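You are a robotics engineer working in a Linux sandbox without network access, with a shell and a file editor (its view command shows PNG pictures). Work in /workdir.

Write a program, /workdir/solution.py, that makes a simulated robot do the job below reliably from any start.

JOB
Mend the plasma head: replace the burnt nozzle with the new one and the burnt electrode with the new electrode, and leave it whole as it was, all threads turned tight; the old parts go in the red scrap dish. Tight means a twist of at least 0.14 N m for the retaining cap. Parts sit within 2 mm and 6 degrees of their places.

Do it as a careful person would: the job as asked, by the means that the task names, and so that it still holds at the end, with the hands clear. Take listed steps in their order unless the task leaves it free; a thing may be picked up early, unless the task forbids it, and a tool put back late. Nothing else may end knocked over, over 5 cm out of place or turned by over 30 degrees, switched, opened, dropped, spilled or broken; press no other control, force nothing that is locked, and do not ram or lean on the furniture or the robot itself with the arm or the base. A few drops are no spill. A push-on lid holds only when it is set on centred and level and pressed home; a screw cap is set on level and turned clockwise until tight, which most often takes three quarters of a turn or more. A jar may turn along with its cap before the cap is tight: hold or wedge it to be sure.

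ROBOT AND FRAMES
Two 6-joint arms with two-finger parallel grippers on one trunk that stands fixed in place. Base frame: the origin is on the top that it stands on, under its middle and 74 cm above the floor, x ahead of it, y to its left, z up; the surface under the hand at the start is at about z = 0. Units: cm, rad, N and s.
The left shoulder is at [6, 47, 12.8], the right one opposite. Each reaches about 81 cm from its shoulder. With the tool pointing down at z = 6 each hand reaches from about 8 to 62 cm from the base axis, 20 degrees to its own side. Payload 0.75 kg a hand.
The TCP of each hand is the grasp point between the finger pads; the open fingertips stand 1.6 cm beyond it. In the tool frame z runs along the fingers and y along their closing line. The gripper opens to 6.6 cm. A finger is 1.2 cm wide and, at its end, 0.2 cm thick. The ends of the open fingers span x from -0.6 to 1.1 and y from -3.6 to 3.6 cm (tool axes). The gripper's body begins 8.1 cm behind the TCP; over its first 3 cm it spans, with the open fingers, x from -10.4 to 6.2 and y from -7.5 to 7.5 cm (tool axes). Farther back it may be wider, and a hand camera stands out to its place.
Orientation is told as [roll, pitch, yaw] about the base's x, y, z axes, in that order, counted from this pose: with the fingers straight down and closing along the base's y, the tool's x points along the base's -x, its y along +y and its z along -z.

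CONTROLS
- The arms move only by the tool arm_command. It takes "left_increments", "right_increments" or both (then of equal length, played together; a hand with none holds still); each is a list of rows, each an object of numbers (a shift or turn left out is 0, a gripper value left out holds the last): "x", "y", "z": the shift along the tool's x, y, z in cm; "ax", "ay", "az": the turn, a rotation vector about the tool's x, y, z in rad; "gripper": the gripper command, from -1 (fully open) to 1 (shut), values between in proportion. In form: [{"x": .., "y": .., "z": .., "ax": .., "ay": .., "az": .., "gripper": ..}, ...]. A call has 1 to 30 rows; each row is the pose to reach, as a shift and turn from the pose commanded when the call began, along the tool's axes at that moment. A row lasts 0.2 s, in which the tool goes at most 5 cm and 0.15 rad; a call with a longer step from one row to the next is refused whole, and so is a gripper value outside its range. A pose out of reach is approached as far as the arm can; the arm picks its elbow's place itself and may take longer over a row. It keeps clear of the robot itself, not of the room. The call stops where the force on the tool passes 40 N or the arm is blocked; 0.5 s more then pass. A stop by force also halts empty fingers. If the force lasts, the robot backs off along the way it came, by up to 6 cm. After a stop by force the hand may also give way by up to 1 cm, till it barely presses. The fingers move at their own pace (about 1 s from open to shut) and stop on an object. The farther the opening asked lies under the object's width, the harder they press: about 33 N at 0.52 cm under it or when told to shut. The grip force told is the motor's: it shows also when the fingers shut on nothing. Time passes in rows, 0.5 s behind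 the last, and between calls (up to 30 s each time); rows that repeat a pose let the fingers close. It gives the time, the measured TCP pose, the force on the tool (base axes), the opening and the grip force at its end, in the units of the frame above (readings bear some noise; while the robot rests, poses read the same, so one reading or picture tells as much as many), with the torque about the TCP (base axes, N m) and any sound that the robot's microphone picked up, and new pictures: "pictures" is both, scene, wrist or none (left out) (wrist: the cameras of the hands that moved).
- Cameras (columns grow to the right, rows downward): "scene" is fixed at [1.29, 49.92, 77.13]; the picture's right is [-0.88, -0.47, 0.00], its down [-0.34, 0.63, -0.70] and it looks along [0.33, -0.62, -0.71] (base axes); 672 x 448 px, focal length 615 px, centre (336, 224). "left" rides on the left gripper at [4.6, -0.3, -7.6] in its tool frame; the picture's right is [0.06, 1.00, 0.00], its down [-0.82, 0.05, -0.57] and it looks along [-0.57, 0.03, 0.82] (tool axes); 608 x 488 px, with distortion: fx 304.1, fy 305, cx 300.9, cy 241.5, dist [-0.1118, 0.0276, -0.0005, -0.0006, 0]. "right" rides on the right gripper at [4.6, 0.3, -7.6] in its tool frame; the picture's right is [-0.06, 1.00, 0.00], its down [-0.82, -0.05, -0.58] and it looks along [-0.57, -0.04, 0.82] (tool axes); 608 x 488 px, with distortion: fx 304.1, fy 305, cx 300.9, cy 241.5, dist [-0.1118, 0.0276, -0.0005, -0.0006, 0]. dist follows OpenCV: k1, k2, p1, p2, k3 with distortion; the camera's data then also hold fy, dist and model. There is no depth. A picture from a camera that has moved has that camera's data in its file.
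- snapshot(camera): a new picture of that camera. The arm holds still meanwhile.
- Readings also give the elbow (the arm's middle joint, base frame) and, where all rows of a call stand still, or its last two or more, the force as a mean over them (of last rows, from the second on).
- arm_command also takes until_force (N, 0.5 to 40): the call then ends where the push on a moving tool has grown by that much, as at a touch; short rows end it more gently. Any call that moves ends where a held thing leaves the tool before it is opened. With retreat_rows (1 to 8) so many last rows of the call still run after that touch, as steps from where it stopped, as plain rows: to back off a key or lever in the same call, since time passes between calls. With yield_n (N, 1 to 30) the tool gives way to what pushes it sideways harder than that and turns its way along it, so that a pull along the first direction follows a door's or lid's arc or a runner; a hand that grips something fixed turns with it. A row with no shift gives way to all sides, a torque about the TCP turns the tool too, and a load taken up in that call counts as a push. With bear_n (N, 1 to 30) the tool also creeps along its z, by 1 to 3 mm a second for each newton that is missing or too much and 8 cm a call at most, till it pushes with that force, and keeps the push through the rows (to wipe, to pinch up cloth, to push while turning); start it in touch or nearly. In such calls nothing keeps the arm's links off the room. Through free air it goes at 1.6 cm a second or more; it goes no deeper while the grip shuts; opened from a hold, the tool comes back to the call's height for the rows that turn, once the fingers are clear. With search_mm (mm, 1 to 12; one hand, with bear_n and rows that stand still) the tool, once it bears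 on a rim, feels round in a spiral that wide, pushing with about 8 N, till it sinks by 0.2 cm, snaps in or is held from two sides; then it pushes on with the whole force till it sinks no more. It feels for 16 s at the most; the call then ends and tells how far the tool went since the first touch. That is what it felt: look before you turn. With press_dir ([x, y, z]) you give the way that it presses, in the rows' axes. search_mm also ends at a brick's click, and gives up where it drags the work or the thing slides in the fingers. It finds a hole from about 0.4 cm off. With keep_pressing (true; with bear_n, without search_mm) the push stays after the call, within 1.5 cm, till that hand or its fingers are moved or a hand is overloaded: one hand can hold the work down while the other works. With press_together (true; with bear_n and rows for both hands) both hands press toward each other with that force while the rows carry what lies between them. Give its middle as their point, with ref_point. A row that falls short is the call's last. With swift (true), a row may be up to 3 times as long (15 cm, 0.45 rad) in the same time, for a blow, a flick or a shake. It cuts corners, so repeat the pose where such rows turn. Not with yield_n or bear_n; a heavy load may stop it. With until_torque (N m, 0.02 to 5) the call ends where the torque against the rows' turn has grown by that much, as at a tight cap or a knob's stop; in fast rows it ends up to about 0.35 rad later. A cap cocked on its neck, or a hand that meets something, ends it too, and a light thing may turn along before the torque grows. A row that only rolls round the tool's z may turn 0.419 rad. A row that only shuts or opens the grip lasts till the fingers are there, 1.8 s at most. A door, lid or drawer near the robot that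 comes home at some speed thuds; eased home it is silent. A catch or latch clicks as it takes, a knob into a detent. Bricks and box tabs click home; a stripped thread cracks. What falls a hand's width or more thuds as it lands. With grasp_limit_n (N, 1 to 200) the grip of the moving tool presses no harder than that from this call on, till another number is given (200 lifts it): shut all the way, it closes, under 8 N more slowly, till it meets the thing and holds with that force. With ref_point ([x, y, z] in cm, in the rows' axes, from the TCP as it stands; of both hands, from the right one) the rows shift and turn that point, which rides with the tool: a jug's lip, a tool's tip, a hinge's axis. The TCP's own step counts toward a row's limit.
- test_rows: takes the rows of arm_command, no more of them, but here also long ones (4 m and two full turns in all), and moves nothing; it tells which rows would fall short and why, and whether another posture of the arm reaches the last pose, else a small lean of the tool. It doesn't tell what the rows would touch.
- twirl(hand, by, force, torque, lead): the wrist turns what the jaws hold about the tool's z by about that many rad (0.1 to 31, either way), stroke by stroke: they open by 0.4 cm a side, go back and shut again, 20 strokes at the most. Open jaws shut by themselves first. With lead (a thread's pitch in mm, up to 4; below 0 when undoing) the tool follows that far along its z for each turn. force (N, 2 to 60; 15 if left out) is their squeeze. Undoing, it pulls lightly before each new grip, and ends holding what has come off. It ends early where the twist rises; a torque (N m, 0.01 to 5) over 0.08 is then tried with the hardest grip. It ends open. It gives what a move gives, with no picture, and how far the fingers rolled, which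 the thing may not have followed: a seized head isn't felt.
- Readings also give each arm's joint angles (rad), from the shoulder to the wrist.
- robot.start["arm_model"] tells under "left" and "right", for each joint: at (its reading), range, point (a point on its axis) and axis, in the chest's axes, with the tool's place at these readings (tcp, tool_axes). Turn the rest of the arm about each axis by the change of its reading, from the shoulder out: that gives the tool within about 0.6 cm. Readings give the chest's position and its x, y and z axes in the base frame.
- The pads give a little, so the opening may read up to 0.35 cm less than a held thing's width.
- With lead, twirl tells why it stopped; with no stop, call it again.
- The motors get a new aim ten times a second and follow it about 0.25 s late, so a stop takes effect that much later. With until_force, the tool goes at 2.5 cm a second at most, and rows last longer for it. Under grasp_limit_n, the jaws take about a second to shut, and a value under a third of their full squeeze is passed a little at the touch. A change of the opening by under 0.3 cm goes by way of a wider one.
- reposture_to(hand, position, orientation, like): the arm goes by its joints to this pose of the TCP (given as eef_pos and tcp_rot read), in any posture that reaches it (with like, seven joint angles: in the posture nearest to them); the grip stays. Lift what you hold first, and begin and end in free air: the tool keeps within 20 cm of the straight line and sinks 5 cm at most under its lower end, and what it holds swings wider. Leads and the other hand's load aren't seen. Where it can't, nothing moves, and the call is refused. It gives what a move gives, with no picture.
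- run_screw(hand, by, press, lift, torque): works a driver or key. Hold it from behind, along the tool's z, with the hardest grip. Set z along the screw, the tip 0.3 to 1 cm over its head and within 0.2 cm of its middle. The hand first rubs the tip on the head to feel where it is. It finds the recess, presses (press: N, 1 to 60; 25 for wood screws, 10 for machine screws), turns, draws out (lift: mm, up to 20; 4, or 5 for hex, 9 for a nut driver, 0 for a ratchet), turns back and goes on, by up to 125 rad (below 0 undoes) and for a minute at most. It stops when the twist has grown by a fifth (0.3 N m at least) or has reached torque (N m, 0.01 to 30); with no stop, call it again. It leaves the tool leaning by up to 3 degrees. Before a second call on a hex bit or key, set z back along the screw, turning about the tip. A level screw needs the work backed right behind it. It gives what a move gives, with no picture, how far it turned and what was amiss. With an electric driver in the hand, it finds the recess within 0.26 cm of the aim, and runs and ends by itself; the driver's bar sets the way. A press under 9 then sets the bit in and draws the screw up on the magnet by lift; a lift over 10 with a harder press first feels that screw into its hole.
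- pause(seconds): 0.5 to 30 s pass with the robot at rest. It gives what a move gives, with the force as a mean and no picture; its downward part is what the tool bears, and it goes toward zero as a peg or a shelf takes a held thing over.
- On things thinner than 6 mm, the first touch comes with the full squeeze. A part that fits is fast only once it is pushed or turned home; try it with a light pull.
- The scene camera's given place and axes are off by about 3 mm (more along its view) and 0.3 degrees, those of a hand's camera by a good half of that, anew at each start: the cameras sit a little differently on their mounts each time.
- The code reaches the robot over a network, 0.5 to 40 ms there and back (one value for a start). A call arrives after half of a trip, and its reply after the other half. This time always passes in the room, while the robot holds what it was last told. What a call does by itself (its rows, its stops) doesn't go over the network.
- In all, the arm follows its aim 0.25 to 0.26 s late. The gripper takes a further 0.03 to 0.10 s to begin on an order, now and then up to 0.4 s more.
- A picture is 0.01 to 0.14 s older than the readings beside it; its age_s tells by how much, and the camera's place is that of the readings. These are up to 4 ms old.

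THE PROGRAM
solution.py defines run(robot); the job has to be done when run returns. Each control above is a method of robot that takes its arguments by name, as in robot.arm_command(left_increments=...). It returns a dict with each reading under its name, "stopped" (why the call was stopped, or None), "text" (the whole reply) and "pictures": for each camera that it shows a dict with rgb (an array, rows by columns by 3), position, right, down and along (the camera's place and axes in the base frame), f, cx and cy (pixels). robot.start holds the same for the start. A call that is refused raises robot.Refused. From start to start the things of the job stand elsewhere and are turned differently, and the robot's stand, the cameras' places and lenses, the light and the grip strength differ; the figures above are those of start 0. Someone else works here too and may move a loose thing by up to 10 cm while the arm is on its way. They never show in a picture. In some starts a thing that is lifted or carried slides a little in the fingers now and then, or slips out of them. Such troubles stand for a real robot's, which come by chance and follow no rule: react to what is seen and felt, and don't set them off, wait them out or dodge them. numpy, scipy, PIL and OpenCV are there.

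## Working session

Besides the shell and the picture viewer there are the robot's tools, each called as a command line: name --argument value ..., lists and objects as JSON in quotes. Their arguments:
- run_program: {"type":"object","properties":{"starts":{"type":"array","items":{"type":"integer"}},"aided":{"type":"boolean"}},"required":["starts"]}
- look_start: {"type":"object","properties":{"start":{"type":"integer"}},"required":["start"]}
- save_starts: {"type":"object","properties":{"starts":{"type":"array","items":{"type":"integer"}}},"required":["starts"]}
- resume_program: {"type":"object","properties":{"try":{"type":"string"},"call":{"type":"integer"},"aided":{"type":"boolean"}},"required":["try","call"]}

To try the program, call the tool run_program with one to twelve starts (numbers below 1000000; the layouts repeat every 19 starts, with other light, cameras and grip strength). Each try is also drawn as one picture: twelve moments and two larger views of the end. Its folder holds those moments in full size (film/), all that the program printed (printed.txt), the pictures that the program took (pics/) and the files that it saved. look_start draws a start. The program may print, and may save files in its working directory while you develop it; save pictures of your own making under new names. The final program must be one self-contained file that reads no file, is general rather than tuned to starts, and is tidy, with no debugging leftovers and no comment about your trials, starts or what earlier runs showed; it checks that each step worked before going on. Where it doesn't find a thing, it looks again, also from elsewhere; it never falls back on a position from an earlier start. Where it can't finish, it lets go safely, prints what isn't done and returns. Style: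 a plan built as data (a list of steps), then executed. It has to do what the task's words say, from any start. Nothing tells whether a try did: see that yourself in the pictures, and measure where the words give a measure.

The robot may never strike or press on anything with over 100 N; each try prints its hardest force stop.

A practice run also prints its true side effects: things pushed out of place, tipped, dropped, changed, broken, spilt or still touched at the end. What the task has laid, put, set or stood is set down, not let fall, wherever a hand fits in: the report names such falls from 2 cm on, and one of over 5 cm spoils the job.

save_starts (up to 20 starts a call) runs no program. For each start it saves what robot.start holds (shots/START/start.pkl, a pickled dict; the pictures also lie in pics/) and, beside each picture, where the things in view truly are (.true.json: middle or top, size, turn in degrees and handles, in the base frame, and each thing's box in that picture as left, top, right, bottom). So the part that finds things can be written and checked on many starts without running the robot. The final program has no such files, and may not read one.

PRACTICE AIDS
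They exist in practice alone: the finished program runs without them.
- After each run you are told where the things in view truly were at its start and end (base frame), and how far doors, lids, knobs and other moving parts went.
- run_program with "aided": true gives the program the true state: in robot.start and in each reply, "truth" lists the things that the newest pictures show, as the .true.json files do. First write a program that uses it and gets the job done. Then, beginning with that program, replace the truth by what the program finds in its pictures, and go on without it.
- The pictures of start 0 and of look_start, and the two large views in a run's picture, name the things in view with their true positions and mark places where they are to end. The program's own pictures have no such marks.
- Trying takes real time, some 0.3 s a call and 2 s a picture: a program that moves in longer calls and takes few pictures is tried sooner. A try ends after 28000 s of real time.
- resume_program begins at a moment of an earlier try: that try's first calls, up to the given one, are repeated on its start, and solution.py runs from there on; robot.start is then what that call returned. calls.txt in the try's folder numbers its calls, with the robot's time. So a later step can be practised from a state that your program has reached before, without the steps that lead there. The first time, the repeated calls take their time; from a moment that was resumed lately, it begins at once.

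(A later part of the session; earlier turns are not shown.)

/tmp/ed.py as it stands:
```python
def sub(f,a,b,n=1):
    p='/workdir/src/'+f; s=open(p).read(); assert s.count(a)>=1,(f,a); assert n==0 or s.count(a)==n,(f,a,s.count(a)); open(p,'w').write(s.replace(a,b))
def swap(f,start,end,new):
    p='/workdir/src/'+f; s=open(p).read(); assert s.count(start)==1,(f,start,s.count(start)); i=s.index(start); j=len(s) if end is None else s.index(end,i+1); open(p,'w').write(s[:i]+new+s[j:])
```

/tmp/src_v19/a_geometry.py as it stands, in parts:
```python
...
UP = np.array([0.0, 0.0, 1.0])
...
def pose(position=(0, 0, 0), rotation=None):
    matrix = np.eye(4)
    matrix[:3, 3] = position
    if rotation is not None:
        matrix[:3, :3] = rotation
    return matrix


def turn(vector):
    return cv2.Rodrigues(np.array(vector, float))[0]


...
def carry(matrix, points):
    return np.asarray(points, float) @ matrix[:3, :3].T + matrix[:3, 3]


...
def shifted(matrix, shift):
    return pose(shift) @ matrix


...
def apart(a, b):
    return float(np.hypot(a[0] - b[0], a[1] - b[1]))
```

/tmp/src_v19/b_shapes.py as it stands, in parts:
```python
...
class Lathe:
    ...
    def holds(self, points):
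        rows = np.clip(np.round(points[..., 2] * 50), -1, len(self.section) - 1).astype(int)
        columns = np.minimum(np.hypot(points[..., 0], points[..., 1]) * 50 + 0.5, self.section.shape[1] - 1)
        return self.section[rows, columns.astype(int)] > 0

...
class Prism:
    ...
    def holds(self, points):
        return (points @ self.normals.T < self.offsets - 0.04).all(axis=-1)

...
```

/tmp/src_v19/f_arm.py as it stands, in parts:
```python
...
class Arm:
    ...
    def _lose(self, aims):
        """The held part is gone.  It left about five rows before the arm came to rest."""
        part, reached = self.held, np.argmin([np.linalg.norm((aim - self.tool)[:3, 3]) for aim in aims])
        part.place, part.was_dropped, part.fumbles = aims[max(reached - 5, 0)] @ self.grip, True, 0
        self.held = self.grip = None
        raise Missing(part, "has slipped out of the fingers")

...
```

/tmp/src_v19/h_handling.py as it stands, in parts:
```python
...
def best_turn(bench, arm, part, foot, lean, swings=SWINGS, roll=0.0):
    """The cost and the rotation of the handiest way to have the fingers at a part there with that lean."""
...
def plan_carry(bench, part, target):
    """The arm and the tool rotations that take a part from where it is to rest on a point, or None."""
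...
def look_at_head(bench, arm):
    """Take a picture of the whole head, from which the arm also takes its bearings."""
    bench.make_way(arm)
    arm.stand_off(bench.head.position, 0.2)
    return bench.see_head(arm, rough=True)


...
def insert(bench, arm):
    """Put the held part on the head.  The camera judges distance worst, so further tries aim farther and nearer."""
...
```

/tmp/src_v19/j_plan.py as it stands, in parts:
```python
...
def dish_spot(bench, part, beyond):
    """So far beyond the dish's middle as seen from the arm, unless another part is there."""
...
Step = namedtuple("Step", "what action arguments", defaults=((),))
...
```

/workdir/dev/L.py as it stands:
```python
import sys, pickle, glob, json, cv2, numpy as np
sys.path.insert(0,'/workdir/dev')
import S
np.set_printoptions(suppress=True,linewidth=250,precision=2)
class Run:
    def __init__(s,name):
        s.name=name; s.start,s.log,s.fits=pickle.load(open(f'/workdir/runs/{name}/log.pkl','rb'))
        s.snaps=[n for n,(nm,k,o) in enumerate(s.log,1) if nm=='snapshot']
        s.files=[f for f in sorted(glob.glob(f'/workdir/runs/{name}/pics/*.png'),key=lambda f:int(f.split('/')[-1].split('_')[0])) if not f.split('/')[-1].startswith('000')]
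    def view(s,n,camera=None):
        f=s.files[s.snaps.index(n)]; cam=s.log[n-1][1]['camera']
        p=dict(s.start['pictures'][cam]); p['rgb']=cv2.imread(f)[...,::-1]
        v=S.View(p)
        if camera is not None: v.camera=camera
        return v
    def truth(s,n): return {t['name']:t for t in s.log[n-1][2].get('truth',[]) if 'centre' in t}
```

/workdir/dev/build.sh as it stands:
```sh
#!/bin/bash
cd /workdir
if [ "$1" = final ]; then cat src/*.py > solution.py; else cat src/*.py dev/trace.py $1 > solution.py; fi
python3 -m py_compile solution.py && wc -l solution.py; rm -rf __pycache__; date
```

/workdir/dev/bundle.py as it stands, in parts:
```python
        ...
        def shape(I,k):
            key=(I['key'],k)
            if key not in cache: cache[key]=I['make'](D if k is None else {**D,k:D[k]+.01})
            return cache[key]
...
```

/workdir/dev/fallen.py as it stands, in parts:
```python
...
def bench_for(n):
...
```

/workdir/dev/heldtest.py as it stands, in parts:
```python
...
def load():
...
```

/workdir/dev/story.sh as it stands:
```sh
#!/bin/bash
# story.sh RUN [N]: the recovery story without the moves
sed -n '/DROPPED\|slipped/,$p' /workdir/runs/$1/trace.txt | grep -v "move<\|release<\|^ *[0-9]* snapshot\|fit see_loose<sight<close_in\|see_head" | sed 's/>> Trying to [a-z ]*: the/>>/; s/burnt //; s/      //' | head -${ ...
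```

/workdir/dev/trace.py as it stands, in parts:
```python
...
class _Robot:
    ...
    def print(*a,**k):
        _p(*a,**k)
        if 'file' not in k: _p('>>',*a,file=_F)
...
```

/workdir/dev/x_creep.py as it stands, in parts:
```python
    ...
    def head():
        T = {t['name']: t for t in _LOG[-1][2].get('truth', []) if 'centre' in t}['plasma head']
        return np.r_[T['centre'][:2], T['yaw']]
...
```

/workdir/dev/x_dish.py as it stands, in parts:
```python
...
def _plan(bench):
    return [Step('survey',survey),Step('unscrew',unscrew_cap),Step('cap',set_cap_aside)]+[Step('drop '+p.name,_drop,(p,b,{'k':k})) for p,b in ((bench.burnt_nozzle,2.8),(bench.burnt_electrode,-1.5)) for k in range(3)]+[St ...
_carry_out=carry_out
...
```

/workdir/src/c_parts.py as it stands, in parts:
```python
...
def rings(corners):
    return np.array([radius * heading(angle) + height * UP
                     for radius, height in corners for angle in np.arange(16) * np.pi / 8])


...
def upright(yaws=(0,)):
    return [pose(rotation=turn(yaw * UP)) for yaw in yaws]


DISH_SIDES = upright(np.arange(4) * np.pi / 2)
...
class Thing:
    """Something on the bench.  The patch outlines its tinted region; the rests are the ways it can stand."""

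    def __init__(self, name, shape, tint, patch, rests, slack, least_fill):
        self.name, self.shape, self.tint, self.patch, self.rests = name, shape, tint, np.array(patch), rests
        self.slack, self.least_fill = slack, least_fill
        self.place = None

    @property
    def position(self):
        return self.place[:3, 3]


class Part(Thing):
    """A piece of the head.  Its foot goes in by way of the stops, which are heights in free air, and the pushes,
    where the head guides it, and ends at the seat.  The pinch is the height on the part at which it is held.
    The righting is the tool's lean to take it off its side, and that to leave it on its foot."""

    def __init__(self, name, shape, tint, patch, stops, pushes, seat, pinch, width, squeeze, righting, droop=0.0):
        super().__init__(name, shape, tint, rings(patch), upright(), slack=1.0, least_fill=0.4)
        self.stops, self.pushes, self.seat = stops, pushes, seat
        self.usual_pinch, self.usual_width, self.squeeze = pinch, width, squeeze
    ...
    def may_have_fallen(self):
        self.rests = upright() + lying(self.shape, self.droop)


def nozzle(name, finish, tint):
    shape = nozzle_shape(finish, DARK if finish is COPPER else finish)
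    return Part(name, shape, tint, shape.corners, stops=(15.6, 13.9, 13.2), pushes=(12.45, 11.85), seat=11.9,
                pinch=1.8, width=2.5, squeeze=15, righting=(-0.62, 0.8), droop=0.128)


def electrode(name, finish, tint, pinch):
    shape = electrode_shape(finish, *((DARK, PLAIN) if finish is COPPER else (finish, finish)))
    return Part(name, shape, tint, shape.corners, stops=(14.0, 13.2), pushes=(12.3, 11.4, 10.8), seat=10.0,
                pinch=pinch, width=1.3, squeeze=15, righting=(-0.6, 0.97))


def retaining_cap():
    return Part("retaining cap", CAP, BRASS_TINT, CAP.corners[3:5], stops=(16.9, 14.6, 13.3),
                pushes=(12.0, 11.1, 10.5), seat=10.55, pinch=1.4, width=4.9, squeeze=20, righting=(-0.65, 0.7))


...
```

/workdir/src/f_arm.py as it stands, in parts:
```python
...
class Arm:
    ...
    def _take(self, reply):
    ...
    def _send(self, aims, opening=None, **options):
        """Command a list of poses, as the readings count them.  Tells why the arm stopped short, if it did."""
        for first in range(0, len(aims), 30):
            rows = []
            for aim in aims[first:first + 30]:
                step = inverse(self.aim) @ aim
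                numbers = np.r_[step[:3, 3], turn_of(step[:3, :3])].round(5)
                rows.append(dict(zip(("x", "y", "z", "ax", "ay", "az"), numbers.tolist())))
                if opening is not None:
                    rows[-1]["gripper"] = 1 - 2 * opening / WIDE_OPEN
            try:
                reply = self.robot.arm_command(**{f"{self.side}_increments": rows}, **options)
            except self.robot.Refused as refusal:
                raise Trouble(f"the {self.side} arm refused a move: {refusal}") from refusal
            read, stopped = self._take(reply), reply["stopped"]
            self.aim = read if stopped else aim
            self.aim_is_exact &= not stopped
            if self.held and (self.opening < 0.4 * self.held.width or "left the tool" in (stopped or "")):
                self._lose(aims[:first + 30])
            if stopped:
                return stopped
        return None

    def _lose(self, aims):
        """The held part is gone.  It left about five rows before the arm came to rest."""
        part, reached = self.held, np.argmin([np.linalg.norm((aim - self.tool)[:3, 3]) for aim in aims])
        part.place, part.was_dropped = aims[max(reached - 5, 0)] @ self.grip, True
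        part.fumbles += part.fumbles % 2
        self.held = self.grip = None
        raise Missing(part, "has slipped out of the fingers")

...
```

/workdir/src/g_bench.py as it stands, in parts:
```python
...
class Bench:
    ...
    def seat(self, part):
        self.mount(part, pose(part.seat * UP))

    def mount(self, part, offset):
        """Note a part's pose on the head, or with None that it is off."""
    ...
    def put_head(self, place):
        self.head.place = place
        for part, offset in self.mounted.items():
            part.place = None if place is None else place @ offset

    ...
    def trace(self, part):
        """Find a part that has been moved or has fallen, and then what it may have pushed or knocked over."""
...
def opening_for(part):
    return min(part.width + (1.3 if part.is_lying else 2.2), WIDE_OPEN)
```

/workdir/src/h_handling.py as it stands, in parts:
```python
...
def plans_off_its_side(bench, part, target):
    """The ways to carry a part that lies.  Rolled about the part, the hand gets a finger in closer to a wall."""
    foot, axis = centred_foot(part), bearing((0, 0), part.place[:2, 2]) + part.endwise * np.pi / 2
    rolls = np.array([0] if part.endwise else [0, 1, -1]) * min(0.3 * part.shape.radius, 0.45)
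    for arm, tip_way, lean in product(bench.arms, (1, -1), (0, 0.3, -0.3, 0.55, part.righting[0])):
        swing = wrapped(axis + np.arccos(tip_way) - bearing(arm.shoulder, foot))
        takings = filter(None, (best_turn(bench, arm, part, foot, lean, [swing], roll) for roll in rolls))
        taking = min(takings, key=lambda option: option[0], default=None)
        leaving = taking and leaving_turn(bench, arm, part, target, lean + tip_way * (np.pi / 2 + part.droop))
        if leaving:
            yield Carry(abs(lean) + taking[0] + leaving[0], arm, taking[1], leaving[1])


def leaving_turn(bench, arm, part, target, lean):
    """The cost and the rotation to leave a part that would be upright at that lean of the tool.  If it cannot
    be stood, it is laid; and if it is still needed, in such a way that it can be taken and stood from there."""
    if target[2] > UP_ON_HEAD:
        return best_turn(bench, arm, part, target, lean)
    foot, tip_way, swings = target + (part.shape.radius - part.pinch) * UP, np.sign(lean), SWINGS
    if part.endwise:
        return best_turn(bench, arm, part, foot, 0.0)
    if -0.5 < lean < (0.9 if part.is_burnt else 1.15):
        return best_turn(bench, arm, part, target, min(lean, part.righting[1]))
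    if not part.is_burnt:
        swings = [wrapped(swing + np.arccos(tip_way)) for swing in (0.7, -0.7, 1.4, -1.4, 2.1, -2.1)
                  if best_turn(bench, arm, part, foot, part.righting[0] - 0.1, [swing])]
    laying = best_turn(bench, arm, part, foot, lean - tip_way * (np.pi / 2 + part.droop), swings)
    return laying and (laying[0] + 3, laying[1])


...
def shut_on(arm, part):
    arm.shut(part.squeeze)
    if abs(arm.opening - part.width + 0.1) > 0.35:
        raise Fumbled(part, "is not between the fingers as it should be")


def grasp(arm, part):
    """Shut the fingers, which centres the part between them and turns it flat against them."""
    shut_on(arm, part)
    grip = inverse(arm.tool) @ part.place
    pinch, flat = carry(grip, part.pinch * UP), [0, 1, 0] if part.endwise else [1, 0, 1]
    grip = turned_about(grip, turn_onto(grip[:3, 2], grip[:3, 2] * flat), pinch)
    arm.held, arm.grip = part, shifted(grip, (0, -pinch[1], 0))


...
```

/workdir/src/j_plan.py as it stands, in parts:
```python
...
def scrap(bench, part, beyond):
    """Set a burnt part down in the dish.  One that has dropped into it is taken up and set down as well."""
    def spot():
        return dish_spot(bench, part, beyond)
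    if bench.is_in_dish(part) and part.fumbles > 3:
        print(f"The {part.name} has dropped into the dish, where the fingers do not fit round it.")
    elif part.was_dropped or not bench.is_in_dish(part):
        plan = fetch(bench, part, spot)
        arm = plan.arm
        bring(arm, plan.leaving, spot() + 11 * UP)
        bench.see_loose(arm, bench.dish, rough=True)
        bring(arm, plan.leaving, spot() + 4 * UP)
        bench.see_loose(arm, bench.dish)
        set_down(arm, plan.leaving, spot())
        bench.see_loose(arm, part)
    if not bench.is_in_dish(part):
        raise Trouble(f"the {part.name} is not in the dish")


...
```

```bash
cd /workdir; for k in 65 38 76; do echo == $k; grep -B3 -m1 "slipped" runs/032_start$k/trace.txt | cut -c1-200; dev/story.sh 032_start$k 16; done
```

```text
== 65
103 t150 l n5 move<lift<pick_up<fetch [37.68 -2.53 16.47] F [5.4, -8.3, -0.6] Tz 0.0 w 1.24
104 t152 l n5 move<lift<pick_up<fetch [37.7  -2.49 18.88] F [-7.6, 14.4, -4.7] Tz 0.01 w 1.24
105 t155 l n13 move<travel<bring<scrap [28.55 19.76 22.09] F [-4.1, 4.6, -3.6] Tz -0.01 w 0.01 heard: thud stopped in row 10 (left hand): the held thing left the tool; the commanded pose is now the me
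>> Trying to put the burnt electrode in the dish: the burnt electrode has slipped out of the fingers.
>> electrode has slipped out of the fingers.
fit fitted<see_mounted<_sm 0.37/31 at [38.18 -2.15 10.  ] tilt 0.3 moved [-0.01  0.01 -0.01]
   seated electrode False [ 0.  0. 10.] tilt 0.0 find_again<recover
spot electrode none TRUE None 0.0s
spot electrode none TRUE None 0.0s
spot electrode 0.60/80 middle [31.62 25.89  1.1 ] axis [ 0.91 -0.42 -0.  ] TRUE ([30.2, 26.0, 1.1], 90, -117.0) 1.2s
spot electrode 0.70/79 middle [30.39 26.33  1.06] axis [-0.89  0.46 -0.  ] TRUE ([30.2, 26.0, 1.1], 90, -117.0) 1.1s
spot electrode none TRUE ([30.2, 26.0, 1.1], 90, -117.0) 0.0s
spot electrode 0.95/119 middle [30.17 25.94  0.98] axis [-0.9   0.43  0.  ] TRUE ([30.2, 26.0, 1.1], 90, -117.0) 0.9s
fit see_loose<trace<find_again 0.89/131 at [28.53 21.12 -0.28] tilt 0.1 moved [ 0.   -0.01 -0.02]
fit see_loose<trace<find_again 0.89/131 at [28.53 21.12 -0.26] tilt 0.0 moved [ 0.01 -0.03 -0.18]
spot electrode 0.91/108 middle [30.19 25.99  0.93] axis [-0.9   0.43  0.  ] TRUE ([30.2, 26.0, 1.1], 90, -117.0) 0.9s
fit see_loose<trace<find_again 0.91/108 at [32.29 24.98  0.84] tilt 90.0 moved [ 0.03 -0.01 -0.09]
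fit see_loose<trace<find_again 0.91/108 at [32.28 24.98  0.88] tilt 90.0 moved [ 0.04  0.04 -0.1 ]
spot nozzle 0.96/121 middle [30.79 18.91  2.36] axis [-0.01 -0.    1.  ] TRUE ([30.8, 18.9, 2.4], 0, -95.0) 1.0s
== put the electrode in the dish
== 38
 81 t121 l n5 shut<shut_on<grasp<pick_up [29.85 -3.62 15.65] F [3.8, -6.4, 0.2] Tz -0.04 w 2.43
 82 t123 l n5 move<lift<pick_up<fetch [29.79 -3.59 16.62] F [-7.8, 16.7, -7.5] Tz 0.02 w 2.43
 83 t125 l n10 move<lift<pick_up<fetch [30.   -3.69 18.68] F [6.3, -13.2, 4.6] Tz -0.02 w 0.0 stopped in row 8 (left hand): the held thing left the tool; the commanded pose is now the measured one
>> Trying to put the burnt nozzle in the dish: the burnt nozzle has slipped out of the fingers.
>> nozzle has slipped out of the fingers.
fit fitted<see_mounted<_sm 0.82/132 at [30.25 -2.53 11.98] tilt 0.9 moved [-0.04  0.03  0.08]
   seated nozzle True [-0.03 -0.   11.98] tilt 0.9 find_again<recover
== put the nozzle in the dish
fit fitted<see_mounted<_sm 0.76/106 at [29.81 -3.45 11.93] tilt 0.5 moved [ 0.01  0.02 -0.05]
mounted nozzle True [-0.05  0.01 11.93] tilt 0.5 sight<approach
fit fitted<see_mounted<_sm 0.81/133 at [29.81 -3.52 11.93] tilt 1.0 moved [-0.    0.02 -0.  ]
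mounted nozzle True [-0.05  0.02 11.93] tilt 1.0 sight<close_in
fit fitted<see_mounted<_sm 0.78/123 at [29.84 -3.47 11.97] tilt 1.5 moved [-0.01  0.02  0.04]
mounted nozzle True [-0.06  0.02 11.97] tilt 1.5 sight<close_in
 98 t150 l n5 shut<shut_on<grasp<pick_up [29.85 -3.49 15.84] F [-0.8, 1.3, -0.4] Tz 0.0 w 2.4
fit see_loose<scrap<carry_out 0.87/60 at [29.49 18.84 -0.21] tilt 0.2 moved [ 0.   -0.   -0.01]
fit see_loose<scrap<carry_out 0.87/60 at [29.5  18.84 -0.22] tilt 0.4 moved [-0.48 -1.02 -0.02]
fit see_loose<scrap<carry_out 0.80/52 at [29.57 18.89 -0.47] tilt 0.5 moved [ 0.08  0.06 -0.26]
fit see_loose<scrap<carry_out 0.84/119 at [31.47 16.62  0.33] tilt 0.8 moved [ 0.07 -0.1   0.37]
== put the electrode in the dish
== 76
104 t150 l n1 move<settle<close_in<pick_up [29.89 -3.67 15.49] F [-6.2, 13.0, -3.2] Tz -0.03 w 3.53
105 t151 l n5 shut<shut_on<grasp<pick_up [29.86 -3.65 15.53] F [0.1, 1.2, -0.9] Tz -0.01 w 1.2
106 t154 l n5 move<lift<pick_up<fetch [29.96 -3.69 17.03] F [-2.3, 5.1, -1.9] Tz -0.01 w 0.0 stopped in row 5 (left hand): the held thing left the tool; the commanded pose is now the measured one
>> Trying to put the burnt electrode in the dish: the burnt electrode has slipped out of the fingers.
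>> electrode has slipped out of the fingers.
fit fitted<see_mounted<_sm 0.74/62 at [30.26 -2.57 10.03] tilt 0.8 moved [-0.01  0.01  0.03]
   seated electrode True [ 0.01  0.01 10.03] tilt 0.8 find_again<recover
== put the electrode in the dish
fit fitted<see_mounted<_sm 0.56/51 at [29.89 -3.52 10.05] tilt 1.2 moved [-0.    0.    0.02]
mounted electrode True [ 0.01  0.01 10.05] tilt 1.2 sight<approach
fit fitted<see_mounted<_sm 0.57/51 at [29.87 -3.58 10.1 ] tilt 1.6 moved [-0.    0.    0.05]
mounted electrode True [ 0.02  0.01 10.1 ] tilt 1.6 sight<close_in
fit fitted<see_mounted<_sm 0.58/49 at [29.88 -3.58 10.15] tilt 2.3 moved [-0.    0.01  0.05]
mounted electrode True [ 0.04  0.01 10.15] tilt 2.3 sight<close_in
124 t181 l n5 shut<shut_on<grasp<pick_up [29.86 -3.56 15.8 ] F [-0.9, 0.2, -0.4] Tz -0.02 w 1.23
fit see_loose<scrap<carry_out 0.92/89 at [29.46 18.9  -0.19] tilt 0.2 moved [-0.  0.  0.]
fit see_loose<scrap<carry_out 0.92/89 at [29.46 18.9  -0.19] tilt 0.2 moved [-0.15  0.01  0.02]
fit see_loose<scrap<carry_out 0.88/82 at [29.69 18.98 -0.2 ] tilt 0.3 moved [ 0.23  0.08 -0.01]
fit see_loose<scrap<carry_out 0.90/129 at [28.59 20.22  0.41] tilt 0.7 moved [-0.21  0.18  0.19]
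== put the new electrode in
```

```bash
cd /workdir && sed 's/for p,b in ((bench.burnt_nozzle,2.8),(bench.burnt_electrode,-1.5)) for k in range(3)/for p,b in ((bench.burnt_nozzle,2.8),) for k in range(1)/' dev/x_dish.py > dev/x_dish1.py && dev/build.sh dev/x_dish1.py
```

```text
1971 solution.py
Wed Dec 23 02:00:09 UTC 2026
```

run_program --starts '[61,62]' --aided true

```text
start 61: the program ran to its end; ended at 171 s after 114 calls; force stops 0; side effects: ts old nozzle was dropped, not set down; picture: runs/033_start61/film.png
truly, at the start (base frame, cm): plasma head middle [33.8, 10.4, 5.6], turned -103.0 degrees; new electrode middle [38.4, -20.7, 2.8], turned 72.0 degrees; new nozzle middle [9.0, -8.3, 2.0], turned -101.0 degrees; retaining cap middle [33.8, 10.4, 12.3], turned -103.0 degrees; burnt nozzle middle [33.8, 10.4, 13.9], turned -103.0 degrees; red scrap dish top [31.6, 27.5, 0.4], turned -99.0 degrees; green spares tray middle [34.0, -16.2, 1.2], turned -120.0 degrees; red scrap dish middle [31.6, 27.5, 1.4], turned -99.0 degrees; die spring middle [12.0, 13.0, 1.1], turned -85.0 degrees; die spring middle [10.0, -21.0, 1.1], turned -99.0 degrees; head leaflet middle [60.7, 10.7, 13.3], turned -91.0 degrees; insulating bush middle [22.0, 49.0, 1.3], turned -94.0 degrees
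truly, at the end (base frame, cm): plasma head middle [33.8, 10.4, 5.6], turned -103.0 degrees; swirl ring middle [33.8, 10.4, 11.4], turned -103.0 degrees; new electrode middle [38.4, -20.7, 2.8], turned 72.0 degrees; new nozzle middle [9.0, -8.3, 2.0], turned -101.0 degrees; retaining cap middle [19.0, 7.9, 2.2], turned -65.0 degrees; burnt nozzle middle [34.4, 26.2, 1.7], turned 83.0 degrees; burnt electrode middle [33.8, 10.4, 12.3], turned -103.0 degrees; red scrap dish top [31.9, 28.2, 0.4], turned -97.0 degrees; insulating bush middle [22.0, 49.0, 1.3], turned -94.0 degrees; red scrap dish middle [31.9, 28.2, 1.4], turned -97.0 degrees; green spares tray middle [34.0, -16.2, 1.2], turned -120.0 degrees; die spring middle [10.0, -21.0, 1.1], turned -99.0 degrees
Trying to drop burnt nozzle: the burnt nozzle DROPPED.
The head is mended.

start 62: the program ran to its end; ended at 266 s after 181 calls; force stops 0; side effects: none; picture: runs/033_start62/film.png
truly, at the start (base frame, cm): plasma head middle [35.6, -0.6, 5.6], turned -62.0 degrees; new electrode middle [20.1, -10.4, 2.3], turned -133.0 degrees; new nozzle middle [29.6, -22.8, 2.5], turned -17.0 degrees; retaining cap middle [35.6, -0.6, 12.3], turned -62.0 degrees; burnt nozzle middle [35.6, -0.6, 13.9], turned -62.0 degrees; red scrap dish top [25.2, 19.2, 0.4], turned -81.0 degrees; red scrap dish middle [25.2, 19.2, 1.4], turned -81.0 degrees; green spares tray middle [25.8, -26.5, 1.2], turned -61.0 degrees; head leaflet middle [59.0, -0.5, 13.3], turned -89.0 degrees; die spring middle [12.0, 3.0, 1.1], turned -85.0 degrees; insulating bush middle [22.0, 39.0, 1.3], turned -94.0 degrees
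truly, at the end (base frame, cm): plasma head middle [35.6, -0.6, 5.6], turned -62.0 degrees; swirl ring middle [35.7, -0.6, 11.4], turned -62.0 degrees; new electrode middle [20.1, -10.4, 2.3], turned -133.0 degrees; new nozzle middle [29.6, -22.8, 2.5], turned -17.0 degrees; retaining cap middle [39.7, -29.7, 2.5], turned -162.0 degrees; burnt nozzle middle [27.3, 17.1, 1.7], turned 6.0 degrees; burnt electrode middle [35.6, -0.6, 12.3], turned -62.0 degrees; red scrap dish top [25.3, 19.2, 0.4], turned -81.0 degrees; insulating bush middle [22.0, 39.0, 1.3], turned -94.0 degrees; green spares tray middle [25.8, -26.5, 1.2], turned -61.0 degrees; red scrap dish middle [25.3, 19.2, 1.4], turned -81.0 degrees
Trying to cap: the retaining cap has slipped out of the fingers.
Trying to cap: the retaining cap has slipped out of the fingers.
Trying to drop burnt nozzle: the burnt nozzle DROPPED.
Trying to drop burnt nozzle: the burnt nozzle is not between the fingers as it should be.
Trying to drop burnt nozzle: the burnt nozzle is not between the fingers as it should be.
The head is mended.
```

```bash
cd /workdir && for k in 61 62; do echo == $k; sed -n '/DROPPED/,$p' runs/033_start$k/trace.txt | grep -v "fit see_loose\|see_head" | cut -c1-150 | head -$((k==61?42:0)); done; dev/story.sh 033_start62 50 | grep -v "^fit\|mounted"
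```

```text
== 61
>> Trying to drop burnt nozzle: the burnt nozzle DROPPED.
 84 t127 l n3 release<withdraw<recover<carry_out [32.14 26.26 16.86] F [0.0, -0.2, -0.6] Tz 0.05 w 5.49
 85 t128 l n4 move<withdraw<recover<carry_out [32.14 26.24 20.94] F [0.8, 0.3, -6.5] Tz 0.02 w 5.49
 86 t129 l n2 move<travel<stand_off<_look_round [29.57 27.04 23.02] F [0.2, -0.8, -5.6] Tz 0.0 w 6.56
 87 snapshot left bn[34.6,31.8,1.7]/97 be[33.8,10.4,12.3]/0
      spot burnt nozzle 0.63/81 middle [34.51 32.21  1.96] axis [-0.13 -0.98 -0.13] TRUE ([34.6, 31.8, 1.7], 97, 4.0) 1.3s
 88 t132 l n4 move<travel<stand_off<_look_round [31.1  22.91 22.84] F [-8.0, 6.5, -6.2] Tz 0.0 w 6.56
 89 snapshot left 
      spot burnt nozzle 0.88/124 middle [34.66 31.88  1.94] axis [-0.13 -0.98 -0.13] TRUE ([34.6, 31.8, 1.7], 97, 4.0) 1.3s
 90 t135 l n7 move<travel<stand_off<trace [29.66 32.87 22.91] F [6.1, -3.8, 2.2] Tz 0.0 w 6.56
 91 snapshot left 
 92 snapshot left 
      spot burnt nozzle 0.89/108 middle [34.68 31.86  1.82] axis [-0.13 -0.98 -0.13] TRUE ([34.6, 31.8, 1.7], 97, 4.0) 0.9s
== drop burnt nozzle
   STATE burnt nozzle fumbles 0 lying True in dish frame [2.33 3.9  1.84] axis [-0.01 -0.99 -0.13]
 93 t142 l n22 move<travel<approach<pick_up [34.69 31.73  9.53] F [1.5, -1.0, 4.1] Tz -0.01 w 3.79
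 94 snapshot left 
      spot burnt nozzle 0.83/100 middle [34.68 31.87  1.89] axis [-0.13 -0.98 -0.13] TRUE ([34.6, 31.8, 1.7], 97, 4.0) 1.7s
 95 t146 l n4 move<settle<close_in<pick_up [34.72 31.73  6.36] F [2.4, -1.2, 5.0] Tz 0.06 w 3.79
 96 snapshot left 
 97 t147 l n3 move<settle<close_in<pick_up [34.68 31.74  3.56] F [1.8, -0.1, 4.2] Tz 0.03 w 3.79
 98 snapshot left 
 99 t148 l n1 move<settle<close_in<pick_up [34.67 31.75  3.07] F [2.5, -0.6, 5.3] Tz 0.01 w 3.79
100 t149 l n5 shut<shut_on<grasp<pick_up [34.65 31.76  3.06] F [-3.2, 1.2, 0.1] Tz -0.06 w 2.48
101 t151 l n5 move<lift<pick_up<fetch [34.65 31.76  4.19] F [-1.2, 0.8, -8.6] Tz -0.01 w 2.48
102 t152 l n4 move<lift<pick_up<fetch [34.66 31.73  6.08] F [0.1, 1.2, -8.2] Tz 0.01 w 2.48
103 t159 l n30 move<travel<bring<scrap [34.49 26.4  14.  ] F [1.2, -0.9, 4.2] Tz 0.01 w 2.48
104 snapshot left bn[34.4,26.4,12.7]/97
105 t161 l n6 move<travel<bring<scrap [34.47 26.44  6.82] F [1.0, -0.6, 4.1] Tz -0.01 w 2.48
106 snapshot left bn[34.4,26.4,5.5]/97
107 t163 l n4 move<settle<set_down<scrap [34.48 26.46  3.71] F [0.7, -0.6, 3.6] Tz -0.03 w 2.48
108 t164 l n2 move<set_down<scrap<_drop [34.46 26.48  3.15] F [1.8, -1.2, 4.2] Tz -0.06 w 2.48
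109 t164 l n1 move<set_down<scrap<_drop [34.5  26.45  3.05] F [-0.3, -1.1, 9.3] Tz -0.04 w 2.48
110 t166 l n3 release<let_go<set_down<scrap [34.49 26.47  2.97] F [-0.1, -1.0, -2.0] Tz 0.02 w 3.88
111 t167 l n5 move<let_go<set_down<scrap [34.51 26.46  7.28] F [-1.1, 0.0, -6.1] Tz 0.03 w 3.88
112 snapshot left bn[34.4,26.2,1.7]/97
   RESULT burnt nozzle OK
== clear
113 t171 l n16 move<travel<go_home<make_way [31.97 45.   25.93] F [1.9, -1.7, -5.1] Tz 0.03 w 6.56
>> The head is mended.
114 snapshot scene 
wall 299.76445841789246 cpu 25.155299624
== 62
>> retaining cap has slipped out of the fingers.
   seated retaining cap True [ 0.01 -0.02 10.48] tilt 0.5 find_again<recover
== cap
 78 t117 r n5 shut<shut_on<grasp<pick_up [35.61 -1.01 13.48] F [4.3, 4.5, 4.3] Tz 0.02 w 4.85
>> retaining cap has slipped out of the fingers.
   seated retaining cap False [ 0.    0.   10.55] tilt 0.0 find_again<recover
spot retaining cap 0.66/123 middle [ 39.66 -30.02   2.22] axis [-0.33  0.94 -0.  ] TRUE ([39.7, -29.7, 2.5], 90, -162.0) 2.3s
spot retaining cap 0.80/236 middle [ 40.66 -29.57   1.95] axis [-0.28  0.96  0.01] TRUE ([39.7, -29.7, 2.5], 90, -162.0) 1.5s
== cap
== drop nozzle
107 t160 l n5 shut<shut_on<grasp<pick_up [36.03 -0.81 15.29] F [1.3, -3.5, 1.8] Tz 0.05 w 2.48
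111 t167 l n2 _drop<carry_out<carry_out<<module> [24.53 14.36 16.52] F [2.7, -9.1, 2.3] Tz 0.04 w 3.45 heard: thud
>> nozzle DROPPED.
spot nozzle none TRUE ([3.0, 18.6, 1.3], 97, 24.0) 0.0s
spot nozzle none TRUE ([3.0, 18.6, 1.3], 97, 24.0) 0.0s
spot nozzle 0.73/73 middle [ 3.83 18.69  1.26] axis [-0.49  0.87 -0.13] TRUE ([3.0, 18.6, 1.3], 97, 24.0) 1.0s
== drop nozzle
   STATE nozzle fumbles 0 lying True in dish frame [-21.11   3.16   1.46] axis [-0.34  0.93 -0.12]
spot nozzle 0.82/123 middle [ 3.74 18.45  1.33] axis [-0.46  0.88 -0.12] TRUE ([3.0, 18.6, 1.3], 97, 24.0) 1.6s
134 t202 l n5 shut<shut_on<grasp<pick_up [ 3.91 17.82  2.37] F [-0.8, 1.2, 0.5] Tz 0.02 w 2.79
>> nozzle is not between the fingers as it should be.
spot nozzle 1.00/139 middle [ 4.03 18.29  1.27] axis [-0.48  0.87 -0.13] TRUE ([3.1, 18.6, 1.3], 95, 24.0) 1.1s
== drop nozzle
   STATE nozzle fumbles 1 lying True in dish frame [-20.98   2.74   1.46] axis [-0.34  0.93 -0.12]
spot nozzle 0.86/117 middle [ 3.77 18.4   1.4 ] axis [-0.46  0.88 -0.12] TRUE ([3.1, 18.6, 1.3], 95, 24.0) 1.4s
148 t221 l n5 shut<shut_on<grasp<pick_up [ 3.43 18.11  2.41] F [0.5, -1.2, -0.2] Tz -0.02 w 3.54
>> nozzle is not between the fingers as it should be.
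```

```bash
cd /workdir && python3 - <<'E'
import sys; sys.path.insert(0,'/tmp')
from ed import *
swap('c_parts.py','class Part(Thing):','    @property\n    def middle','''Hold = namedtuple("Hold", "pinch width endwise", defaults=(False,))


class Part(Thing):
    """A piece of the head.  Its foot goes in by way of the stops, which are heights in free air, and the pushes,
    where the head guides it, and ends at the seat.  A hold's pinch is the height on the part at which it is held.
    The righting is the tool's lean to take it off its side, and that to leave it on its foot."""

    def __init__(self, name, shape, tint, patch, stops, pushes, seat, holds, squeeze, righting, droop=0.0):
        super().__init__(name, shape, tint, rings(patch), upright(), slack=1.0, least_fill=0.4)
        self.stops, self.pushes, self.seat = stops, pushes, seat
        self.holds, self.squeeze = [*holds, Hold(shape.height / 2, shape.height, endwise=True)], squeeze
        self.righting, self.droop = righting, droop
        self.was_dropped, self.fumbles = False, 0

    @property
    def hold(self):
        """A part that lies, perhaps against something, is taken another way after each try that fails."""
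        return self.holds[self.fumbles % len(self.holds) if self.is_lying else 0]

    @property
    def pinch(self):
        return self.hold.pinch

''')
sub('c_parts.py','pinch=1.8, width=2.5, squeeze=15','holds=[Hold(1.8, 2.5)], squeeze=15')
sub('c_parts.py','pinch=pinch, width=1.3, squeeze=15','holds=[Hold(pinch, 1.3), Hold(0.9, 1.3)], squeeze=15')
sub('c_parts.py','pinch=1.4, width=4.9, squeeze=20','holds=[Hold(1.4, 4.9)], squeeze=20')
sub('f_arm.py','''        part.place, part.was_dropped = aims[max(reached - 5, 0)] @ self.grip, True
        part.fumbles += part.fumbles % 2
''','''        part.place, part.was_dropped, part.fumbles = aims[max(reached - 5, 0)] @ self.grip, True, 0
''')
sub('f_arm.py','self.held.width','self.held.hold.width')
sub('g_bench.py','part.width','part.hold.width')
sub('h_handling.py','part.endwise * np.pi / 2','part.hold.endwise * np.pi / 2')
sub('h_handling.py','[0] if part.endwise else [0, 1, -1]','[0] if part.hold.endwise else [0, 1, -1]')
sub('h_handling.py','''    if part.endwise:
        return best_turn(bench, arm, part, foot, 0.0)
    if -0.5 < lean <''','''    if part.hold.endwise:
        return best_turn(bench, arm, part, foot, 0.0)
    if part.hold is part.holds[0] and -0.5 < lean <''')
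sub('h_handling.py','''    if abs(arm.opening - part.width + 0.1) > 0.35:
''','''    if not part.hold.width - 0.45 < arm.opening < max(part.hold.width + 0.25, 2 * part.shape.radius * part.is_lying):
''')
sub('h_handling.py','[0, 1, 0] if part.endwise','[0, 1, 0] if part.hold.endwise')
sub('j_plan.py','part.fumbles > 3','part.fumbles > 4')
E
grep -n "\.width\|\.endwise" src/*.py dev/trace.py dev/x_d*.py; sed -i 's/part\.width/part.hold.width/' dev/x_dish.py dev/x_dish1.py dev/x_drop.py; cat src/i_turning.py
```

```text
src/f_arm.py:152:            if self.held and (self.opening < 0.4 * self.held.hold.width or "left the tool" in (stopped or "")):
src/g_bench.py:310:    return min(part.hold.width + (1.3 if part.is_lying else 2.2), WIDE_OPEN)
src/h_handling.py:71:    foot, axis = centred_foot(part), bearing((0, 0), part.place[:2, 2]) + part.hold.endwise * np.pi / 2
src/h_handling.py:72:    rolls = np.array([0] if part.hold.endwise else [0, 1, -1]) * min(0.3 * part.shape.radius, 0.45)
src/h_handling.py:88:    if part.hold.endwise:
src/h_handling.py:169:    if not part.hold.width - 0.45 < arm.opening < max(part.hold.width + 0.25, 2 * part.shape.radius * part.is_lying):
src/h_handling.py:177:    pinch, flat = carry(grip, part.pinch * UP), [0, 1, 0] if part.hold.endwise else [1, 0, 1]
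dev/x_dish.py:15:            st=inverse(arm.aim)@aim; rows.append(dict(zip(("x","y","z","ax","ay","az"),np.r_[st[:3,3],turn_of(st[:3,:3])].round(5).tolist()))); rows[-1]['gripper']=1-2*(part.width+1)/WIDE_OPEN
dev/x_dish1.py:15:            st=inverse(arm.aim)@aim; rows.append(dict(zip(("x","y","z","ax","ay","az"),np.r_[st[:3,3],turn_of(st[:3,:3])].round(5).tolist()))); rows[-1]['gripper']=1-2*(part.width+1)/WIDE_OPEN
# ------------------------------------------------------------------------------------ turning the cap

TURNING_PINCH = np.array([0.08, 0.0, 1.3])
# The tool's lean and how far it may swing to either side: upright where the arm reaches that far.
STROKES = ((0.0, 2.6), (0.15, 1.0), (0.3, 0.9), (0.45, 0.8))
THREAD_ANGLE = 19.9
# The hand sinks faster than the cap does on its thread, which keeps the head pressed to the bench.
SINK_PER_RAD = 0.07
UNDOING_TWIST, TIGHTENING_TWIST, PROVING_TWIST = 0.3, 0.25, 0.2


class Wrench:
    """A hand round the cap, turning it stroke by stroke.  Swings count anticlockwise as seen from above."""

    def __init__(self, bench):
        self.bench, self.cap = bench, bench.cap
        self.arm = arm = bench.nearest_arm(bench.head.position)
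        if not approach(bench, arm, self.cap, tool_rotation(bearing(arm.shoulder, bench.head.position), 0)):
            raise Trouble("the head has been moved")
        for self.lean, self.reach in STROKES:
            if arm.reaches(self.pose_at(min(self.reach, 1.0)), least_bend=0.3):
                break
        else:
            raise Trouble("the head is too far away to turn its cap")
        arm.settle(arm.within_reach(shifted(self.pose_at(0), 2.5 * UP)), sideways=0.25, height=0.4)
        sight(bench, arm, self.cap)
        arm.settle(self.pose_at(0), sideways=0.2, height=0.3)

    def pose_at(self, swing):
        rotation = tool_rotation(bearing(self.arm.shoulder, self.bench.head.position) + swing, self.lean)
        return grasp_pose(self.cap, centred_foot(self.cap), rotation, TURNING_PINCH)

    @property
    def swing(self):
        return turn_of(self.arm.tool[:3, :3] @ self.pose_at(0)[:3, :3].T)[2]

    def swing_to(self, swing, step=0.4, sink=0.0, **options):
        """Tells why the hand stopped short, if it did."""
        if self.lean == 0:
            return self.arm.spin(self.swing - swing, step, sink, **options)
        return self.arm.orbit(self.bench.head.position, swing - self.swing, min(step, 0.1), sink, **options)

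    def take_hold(self, swing):
        self.swing_to(swing)
        sight(self.bench, self.arm, self.cap)
        self.arm.settle(self.pose_at(self.swing))
        shut_on(self.arm, self.cap)

    @property
    def risen(self):
        """How far up its thread the cap was last seen, from 0 to 1."""
        return (self.bench.mounted[self.cap][2, 3] - CAP_SCREWED_HOME) / (self.cap.seat - CAP_SCREWED_HOME)

    def undo(self, angle):
        """Turn the cap back by that angle, in equal strokes.  Near the top of its thread it is not forced."""
        for _ in range(int(np.ceil(angle / (2 * self.reach))) + 4):
            reach = min(angle / np.ceil(angle / (2 * self.reach) - 0.05) / 2, self.reach)
            self.take_hold(-reach)
            start = self.swing
            stopped = self.swing_to(reach, 0.3, until_torque=UNDOING_TWIST)
            angle -= self.swing - start
            self.arm.release(WIDE_OPEN)
            if angle < 0.4 or (stopped and self.risen > 0.6):
                return
        raise Trouble("the cap does not turn back")

    def meets_twist(self, reach, step, twist):
        """Make one stroke clockwise.  Tells whether the cap held against that twist."""
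        self.take_hold(reach)
        stopped = self.swing_to(-reach, step, 2 * reach * SINK_PER_RAD, until_torque=twist)
        self.arm.release(WIDE_OPEN)
        return "torque" in (stopped or "")

    def tighten(self):
        for _ in range(int(np.ceil(1.6 * THREAD_ANGLE / (2 * self.reach)))):
            if self.meets_twist(self.reach, 0.18, TIGHTENING_TWIST) and self.meets_twist(0.4, 0.06, PROVING_TWIST):
                return
        raise Trouble("the cap does not come tight")

    def leave(self):
        """Take the hand off and look."""
        self.swing_to(0.0)
        self.arm.move(self.arm.within_reach(shifted(self.arm.tool, 4 * UP)), free=False)
        if not self.bench.see_mounted(self.arm, self.cap, self.bench.see_head(self.arm)):
            raise Missing(self.cap)
```

```bash
cd /workdir && dev/build.sh
```

```text
1940 solution.py
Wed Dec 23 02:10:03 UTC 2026
```

run_program --starts '[65]' --aided true

```text
start 65: the program ran to its end; ended at 350 s after 246 calls; force stops 0; side effects: none; picture: runs/034_start65/film.png
truly, at the start (base frame, cm): plasma head middle [37.9, -2.5, 5.6], turned -96.0 degrees; new electrode middle [26.6, -17.8, 2.8], turned 123.0 degrees; new nozzle middle [25.7, -31.2, 2.5], turned -88.0 degrees; retaining cap middle [37.9, -2.5, 12.3], turned -96.0 degrees; burnt nozzle middle [37.9, -2.5, 13.9], turned -96.0 degrees; red scrap dish top [28.7, 21.2, 0.4], turned -99.0 degrees; red scrap dish middle [28.7, 21.2, 1.4], turned -99.0 degrees; green spares tray middle [24.2, -26.4, 1.2], turned -61.0 degrees; die spring middle [12.0, 3.0, 1.1], turned -85.0 degrees; head leaflet middle [60.1, -5.4, 13.3], turned -85.0 degrees; die spring middle [10.0, -31.0, 1.1], turned -99.0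 degrees; insulating bush middle [22.0, 39.0, 1.3], turned -94.0 degrees
truly, at the end (base frame, cm): plasma head middle [38.1, -2.8, 5.6], turned -98.0 degrees; swirl ring middle [38.0, -2.8, 11.4], turned -99.0 degrees; new nozzle middle [38.0, -2.8, 13.9], turned -73.0 degrees; retaining cap middle [38.1, -2.8, 12.3], turned -43.0 degrees; burnt nozzle middle [30.6, 18.8, 2.4], turned -88.0 degrees; burnt electrode middle [27.8, 22.1, 2.7], turned -88.0 degrees; red scrap dish top [28.7, 21.2, 0.4], turned -99.0 degrees; insulating bush middle [22.0, 39.0, 1.3], turned -94.0 degrees; green spares tray middle [24.2, -26.4, 1.2], turned -61.0 degrees; red scrap dish middle [28.7, 21.2, 1.4], turned -99.0 degrees; die spring middle [10.0, -31.0, 1.1], turned -99.0 degrees
The head is mended.
```

```bash
cd /workdir && ls runs | tail -3 && sed -n 100,110p runs/032_start65/calls.txt | cut -c1-140; grep -n "retaining cap\|rc\[" runs/032_start65/trace.txt | sed -n 1,3p | cut -c1-120; grep -n "fit see_loose<set_aside\|fit see_loose<scrap" runs/032_start65/trace.txt | head; ls dev
```

```text
033_start61
033_start62
034_start65
100 146.2 s arm_command
101 146.9 s arm_command
102 148.5 s arm_command
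103 150.5 s arm_command
104 152.1 s arm_command
105 154.6 s arm_command
106 155.4 s reposture_to
107 158.3 s arm_command
108 162.1 s arm_command
109 162.1 s snapshot
110 166.4 s arm_command
6:  5 snapshot left ph[37.9,-2.5,5.6]/0 ne[26.6,-17.8,2.8]/0 nn[25.7,-31.2,2.5]/0 rc[37.9,-2.5,12.3]/0 bn[37.9,-2.5,13.9
23:      mounted retaining cap True [-0.01 -0.02 10.08] tilt 1.2 sight<approach
28:      mounted retaining cap True [ 0.   -0.02 10.05] tilt 0.4 sight<__init__
111:      fit see_loose<set_aside<set_cap_aside 0.65/221 at [ 38.72 -17.55   0.13] tilt 0.5 moved [ 0.   -0.01  0.04]
112:      fit see_loose<set_aside<set_cap_aside 0.65/221 at [ 38.72 -17.54   0.1 ] tilt 0.4 moved [ 0.72 -0.53  0.09]
141:      fit see_loose<scrap<carry_out 0.91/59 at [28.53 21.08 -0.14] tilt 0.1 moved [ 0.   -0.   -0.01]
142:      fit see_loose<scrap<carry_out 0.89/57 at [28.39 21.28  0.15] tilt 0.5 moved [-0.51 -0.41  0.01]
145:      fit see_loose<scrap<carry_out 0.85/52 at [28.52 21.15 -0.09] tilt 0.1 moved [-0.01  0.07  0.06]
153:      fit see_loose<scrap<carry_out 0.89/139 at [30.49 18.82  0.45] tilt 0.4 moved [ 0.1  -0.19  0.11]
D.json
D2.json
L.py
S.py
band.py
build.sh
bundle.py
burnt.py
cal.py
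capture.py
crop.py
data.py
dims.py
e1.py
e2.py
e3.py
efit.py
errs.py
fallen.py
fits.py
headfit.py
headmoves.py
heldtest.py
joints.py
kin.py
lag2.py
lag3.py
lagfit.py
lagrows.pkl
mkreplay.py
mont.py
ov.py
pics.py
plot.py
replay.py
ring.py
story.sh
strokes.py
sum.py
t.py
t2.py
t3.py
t4.py
trace.py
vis.py
wrench.py
x_creep.py
x_curve.py
x_dish.py
x_dish1.py
x_drop.py
x_lag.py
x_measure.py
xlib.py
zoomfit.py
```

```bash
cd /workdir && cat > dev/x_resume.py <<'E'


# ---- experiment: resume 032_start65 after the slip (call 105)
_Bench=Bench
def Bench(robot):
    now=robot.start; robot.start=_pk.load(open('/workdir/runs/032_start65/log.pkl','rb'))[0]
    b=_Bench(robot)
    for a in b.arms: a.aim=a._take(now)
    for p in (b.cap,b.burnt_nozzle,b.burnt_electrode): b.mount(p,None)
    b.put_head(pose((37.9,-2.5,0),turn(np.radians(-96)*UP))); b.dish.place=pose((28.5,21.2,0),turn(np.radians(-100)*UP))
    b.cap.place=pose((38.7,-17.5,0)); b.burnt_nozzle.place=pose((30.7,18.9,.4)); b.new_nozzle.place=pose((25.7,-31.2,.5)); b.new_electrode.place=pose((26.6,-17.8,.5))
    b.burnt_electrode.place=pose((30,25,0)); b.burnt_electrode.was_dropped=True
    return b
def _go(bench):
    look_at_head(bench,bench.arms[0]); bench.trace(bench.burnt_electrode)
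def _plan(bench):
    return [Step('find',_go),Step('scrap',scrap,(bench.burnt_electrode,-1.5)),Step('clear',clear_hands)]
E
dev/build.sh dev/x_resume.py
```

```text
1957 solution.py
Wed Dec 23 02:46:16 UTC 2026
```

resume_program --try "032_start65" --call 105 --aided true

```text
start 65: the program ran to its end; ended at 234 s after 48 calls; force stops 0; side effects: none; picture: runs/035_start65/film.png
truly, at the start (base frame, cm): plasma head middle [37.9, -2.5, 5.6], turned -96.0 degrees; new electrode middle [26.6, -17.8, 2.8], turned 123.0 degrees; new nozzle middle [25.7, -31.2, 2.5], turned -88.0 degrees; retaining cap middle [37.9, -2.5, 12.3], turned -96.0 degrees; burnt nozzle middle [37.9, -2.5, 13.9], turned -96.0 degrees; red scrap dish top [28.7, 21.2, 0.4], turned -99.0 degrees; red scrap dish middle [28.7, 21.2, 1.4], turned -99.0 degrees; green spares tray middle [24.2, -26.4, 1.2], turned -61.0 degrees; die spring middle [12.0, 3.0, 1.1], turned -85.0 degrees; head leaflet middle [60.1, -5.4, 13.3], turned -85.0 degrees; die spring middle [10.0, -31.0, 1.1], turned -99.0 degrees; insulating bush middle [22.0, 39.0, 1.3], turned -94.0 degrees
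truly, at the end (base frame, cm): plasma head middle [37.9, -2.5, 5.6], turned -96.0 degrees; swirl ring middle [37.9, -2.6, 11.4], turned -94.0 degrees; new electrode middle [26.6, -17.8, 2.8], turned 123.0 degrees; new nozzle middle [25.7, -31.2, 2.5], turned -88.0 degrees; retaining cap middle [38.1, -17.4, 2.2], turned -56.0 degrees; burnt nozzle middle [30.8, 18.9, 2.4], turned -95.0 degrees; burnt electrode middle [29.0, 22.1, 1.0], turned -99.0 degrees; red scrap dish top [28.5, 21.2, 0.4], turned -100.0 degrees; insulating bush middle [22.0, 39.0, 1.3], turned -94.0 degrees; green spares tray middle [24.2, -26.4, 1.2], turned -61.0 degrees; red scrap dish middle [28.5, 21.2, 1.4], turned -100.0 degrees; die spring middle [10.0, -31.0, 1.1], turned -99.0 degrees
Trying to scrap: the burnt electrode cannot be got at.
The head is mended.
```

```bash
cd /workdir && cat > dev/indish.py <<'E'
import sys; sys.path.insert(0,'/workdir/dev')
from fallen import *
rng=np.random.default_rng(int(sys.argv[2])); tally=collections.Counter()
for n in map(int,sys.argv[3:]):
    b=bench_for(n)
    for p in (b.cap,b.burnt_nozzle,b.burnt_electrode): b.mount(p,None); p.place=None
    part=b.burnt_electrode if sys.argv[1]=='e' else b.burnt_nozzle
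    if sys.argv[1]=='e': b.burnt_nozzle.place=S.pose(S.dish_spot(b,b.burnt_nozzle,2.8))
    part.may_have_fallen()
    for kind in ('parallel','slant','corner','neighbour','parallel','slant'):
        if kind=='neighbour' and part is b.burnt_nozzle: continue
        for _ in range(1000):
            ang={'parallel':rng.uniform(-.05,.05),'corner':rng.uniform(-.8,.8),'slant':rng.uniform(-.6,.6),'neighbour':rng.uniform(0,6.3)}[kind]+np.pi/2+np.pi*rng.integers(2)
            pl=S.pose(rotation=S.turn(ang*S.UP))@part.rests[1]; pts=S.carry(pl,S.rings(part.shape.corners))
            dx=6.05-pts[:,0].max(); dy=6.05-pts[:,1].max() if kind=='corner' else rng.uniform(-6-pts[:,1].min(),6-pts[:,1].max())
            if kind=='neighbour': dx=rng.uniform(-6-pts[:,0].min(),dx)
            pl=b.dish.place@S.DISH_SIDES[rng.integers(4)]@S.shifted(pl,(dx,dy,.4)); part.place=pl
            if part is b.burnt_nozzle: break
            gap=min(S.apart(S.carry(pl,h*S.UP),b.burnt_nozzle.position) for h in np.arange(.5,4.2,.2))-2.1
            if gap>0 and (kind!='neighbour' or gap<.2): break
        ok=[]
        for f in range(len(part.holds)):
            part.fumbles=f; ok.append(bool(S.plan_carry(b,part,S.dish_spot(b,part,-1.5))))
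        tally[kind,any(ok)]+=1; tally['holds',tuple(map(int,ok))]+=1
for k in sorted(tally,key=str): print(k,tally[k])
E
time (python3 dev/indish.py e 0 $(seq 0 18) > /tmp/o1 2>&1 & python3 dev/indish.py n 1 $(seq 0 18) > /tmp/o2 2>&1; wait); cat /tmp/o1; echo; cat /tmp/o2
```

```text
Traceback (most recent call last):
  File "/workdir/dev/indish.py", line 5, in <module>
    b=bench_for(n)
  File "/workdir/dev/fallen.py", line 13, in bench_for
    f=Fake(n); b=S.Bench(f); T=f.T
  File "/workdir/dev/fallen.py", line 7, in __init__
    r=Run(sorted(glob.glob(f'/workdir/runs/01[2-4]_start{n}'))[-1].split('/')[-1]); s.start=r.start
          ~~~~~~~~~~~~~~~~~~~~~~~~~~~~~~~~~~~~~~~~~~~~~~~~~~~~^^^^
IndexError: list index out of range

Traceback (most recent call last):
  File "/workdir/dev/indish.py", line 5, in <module>
    b=bench_for(n)
  File "/workdir/dev/fallen.py", line 13, in bench_for
    f=Fake(n); b=S.Bench(f); T=f.T
  File "/workdir/dev/fallen.py", line 7, in __init__
    r=Run(sorted(glob.glob(f'/workdir/runs/01[2-4]_start{n}'))[-1].split('/')[-1]); s.start=r.start
          ~~~~~~~~~~~~~~~~~~~~~~~~~~~~~~~~~~~~~~~~~~~~~~~~~~~~^^^^
IndexError: list index out of range
real	0m0.492s
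user	0m0.825s
sys	0m0.049s
```

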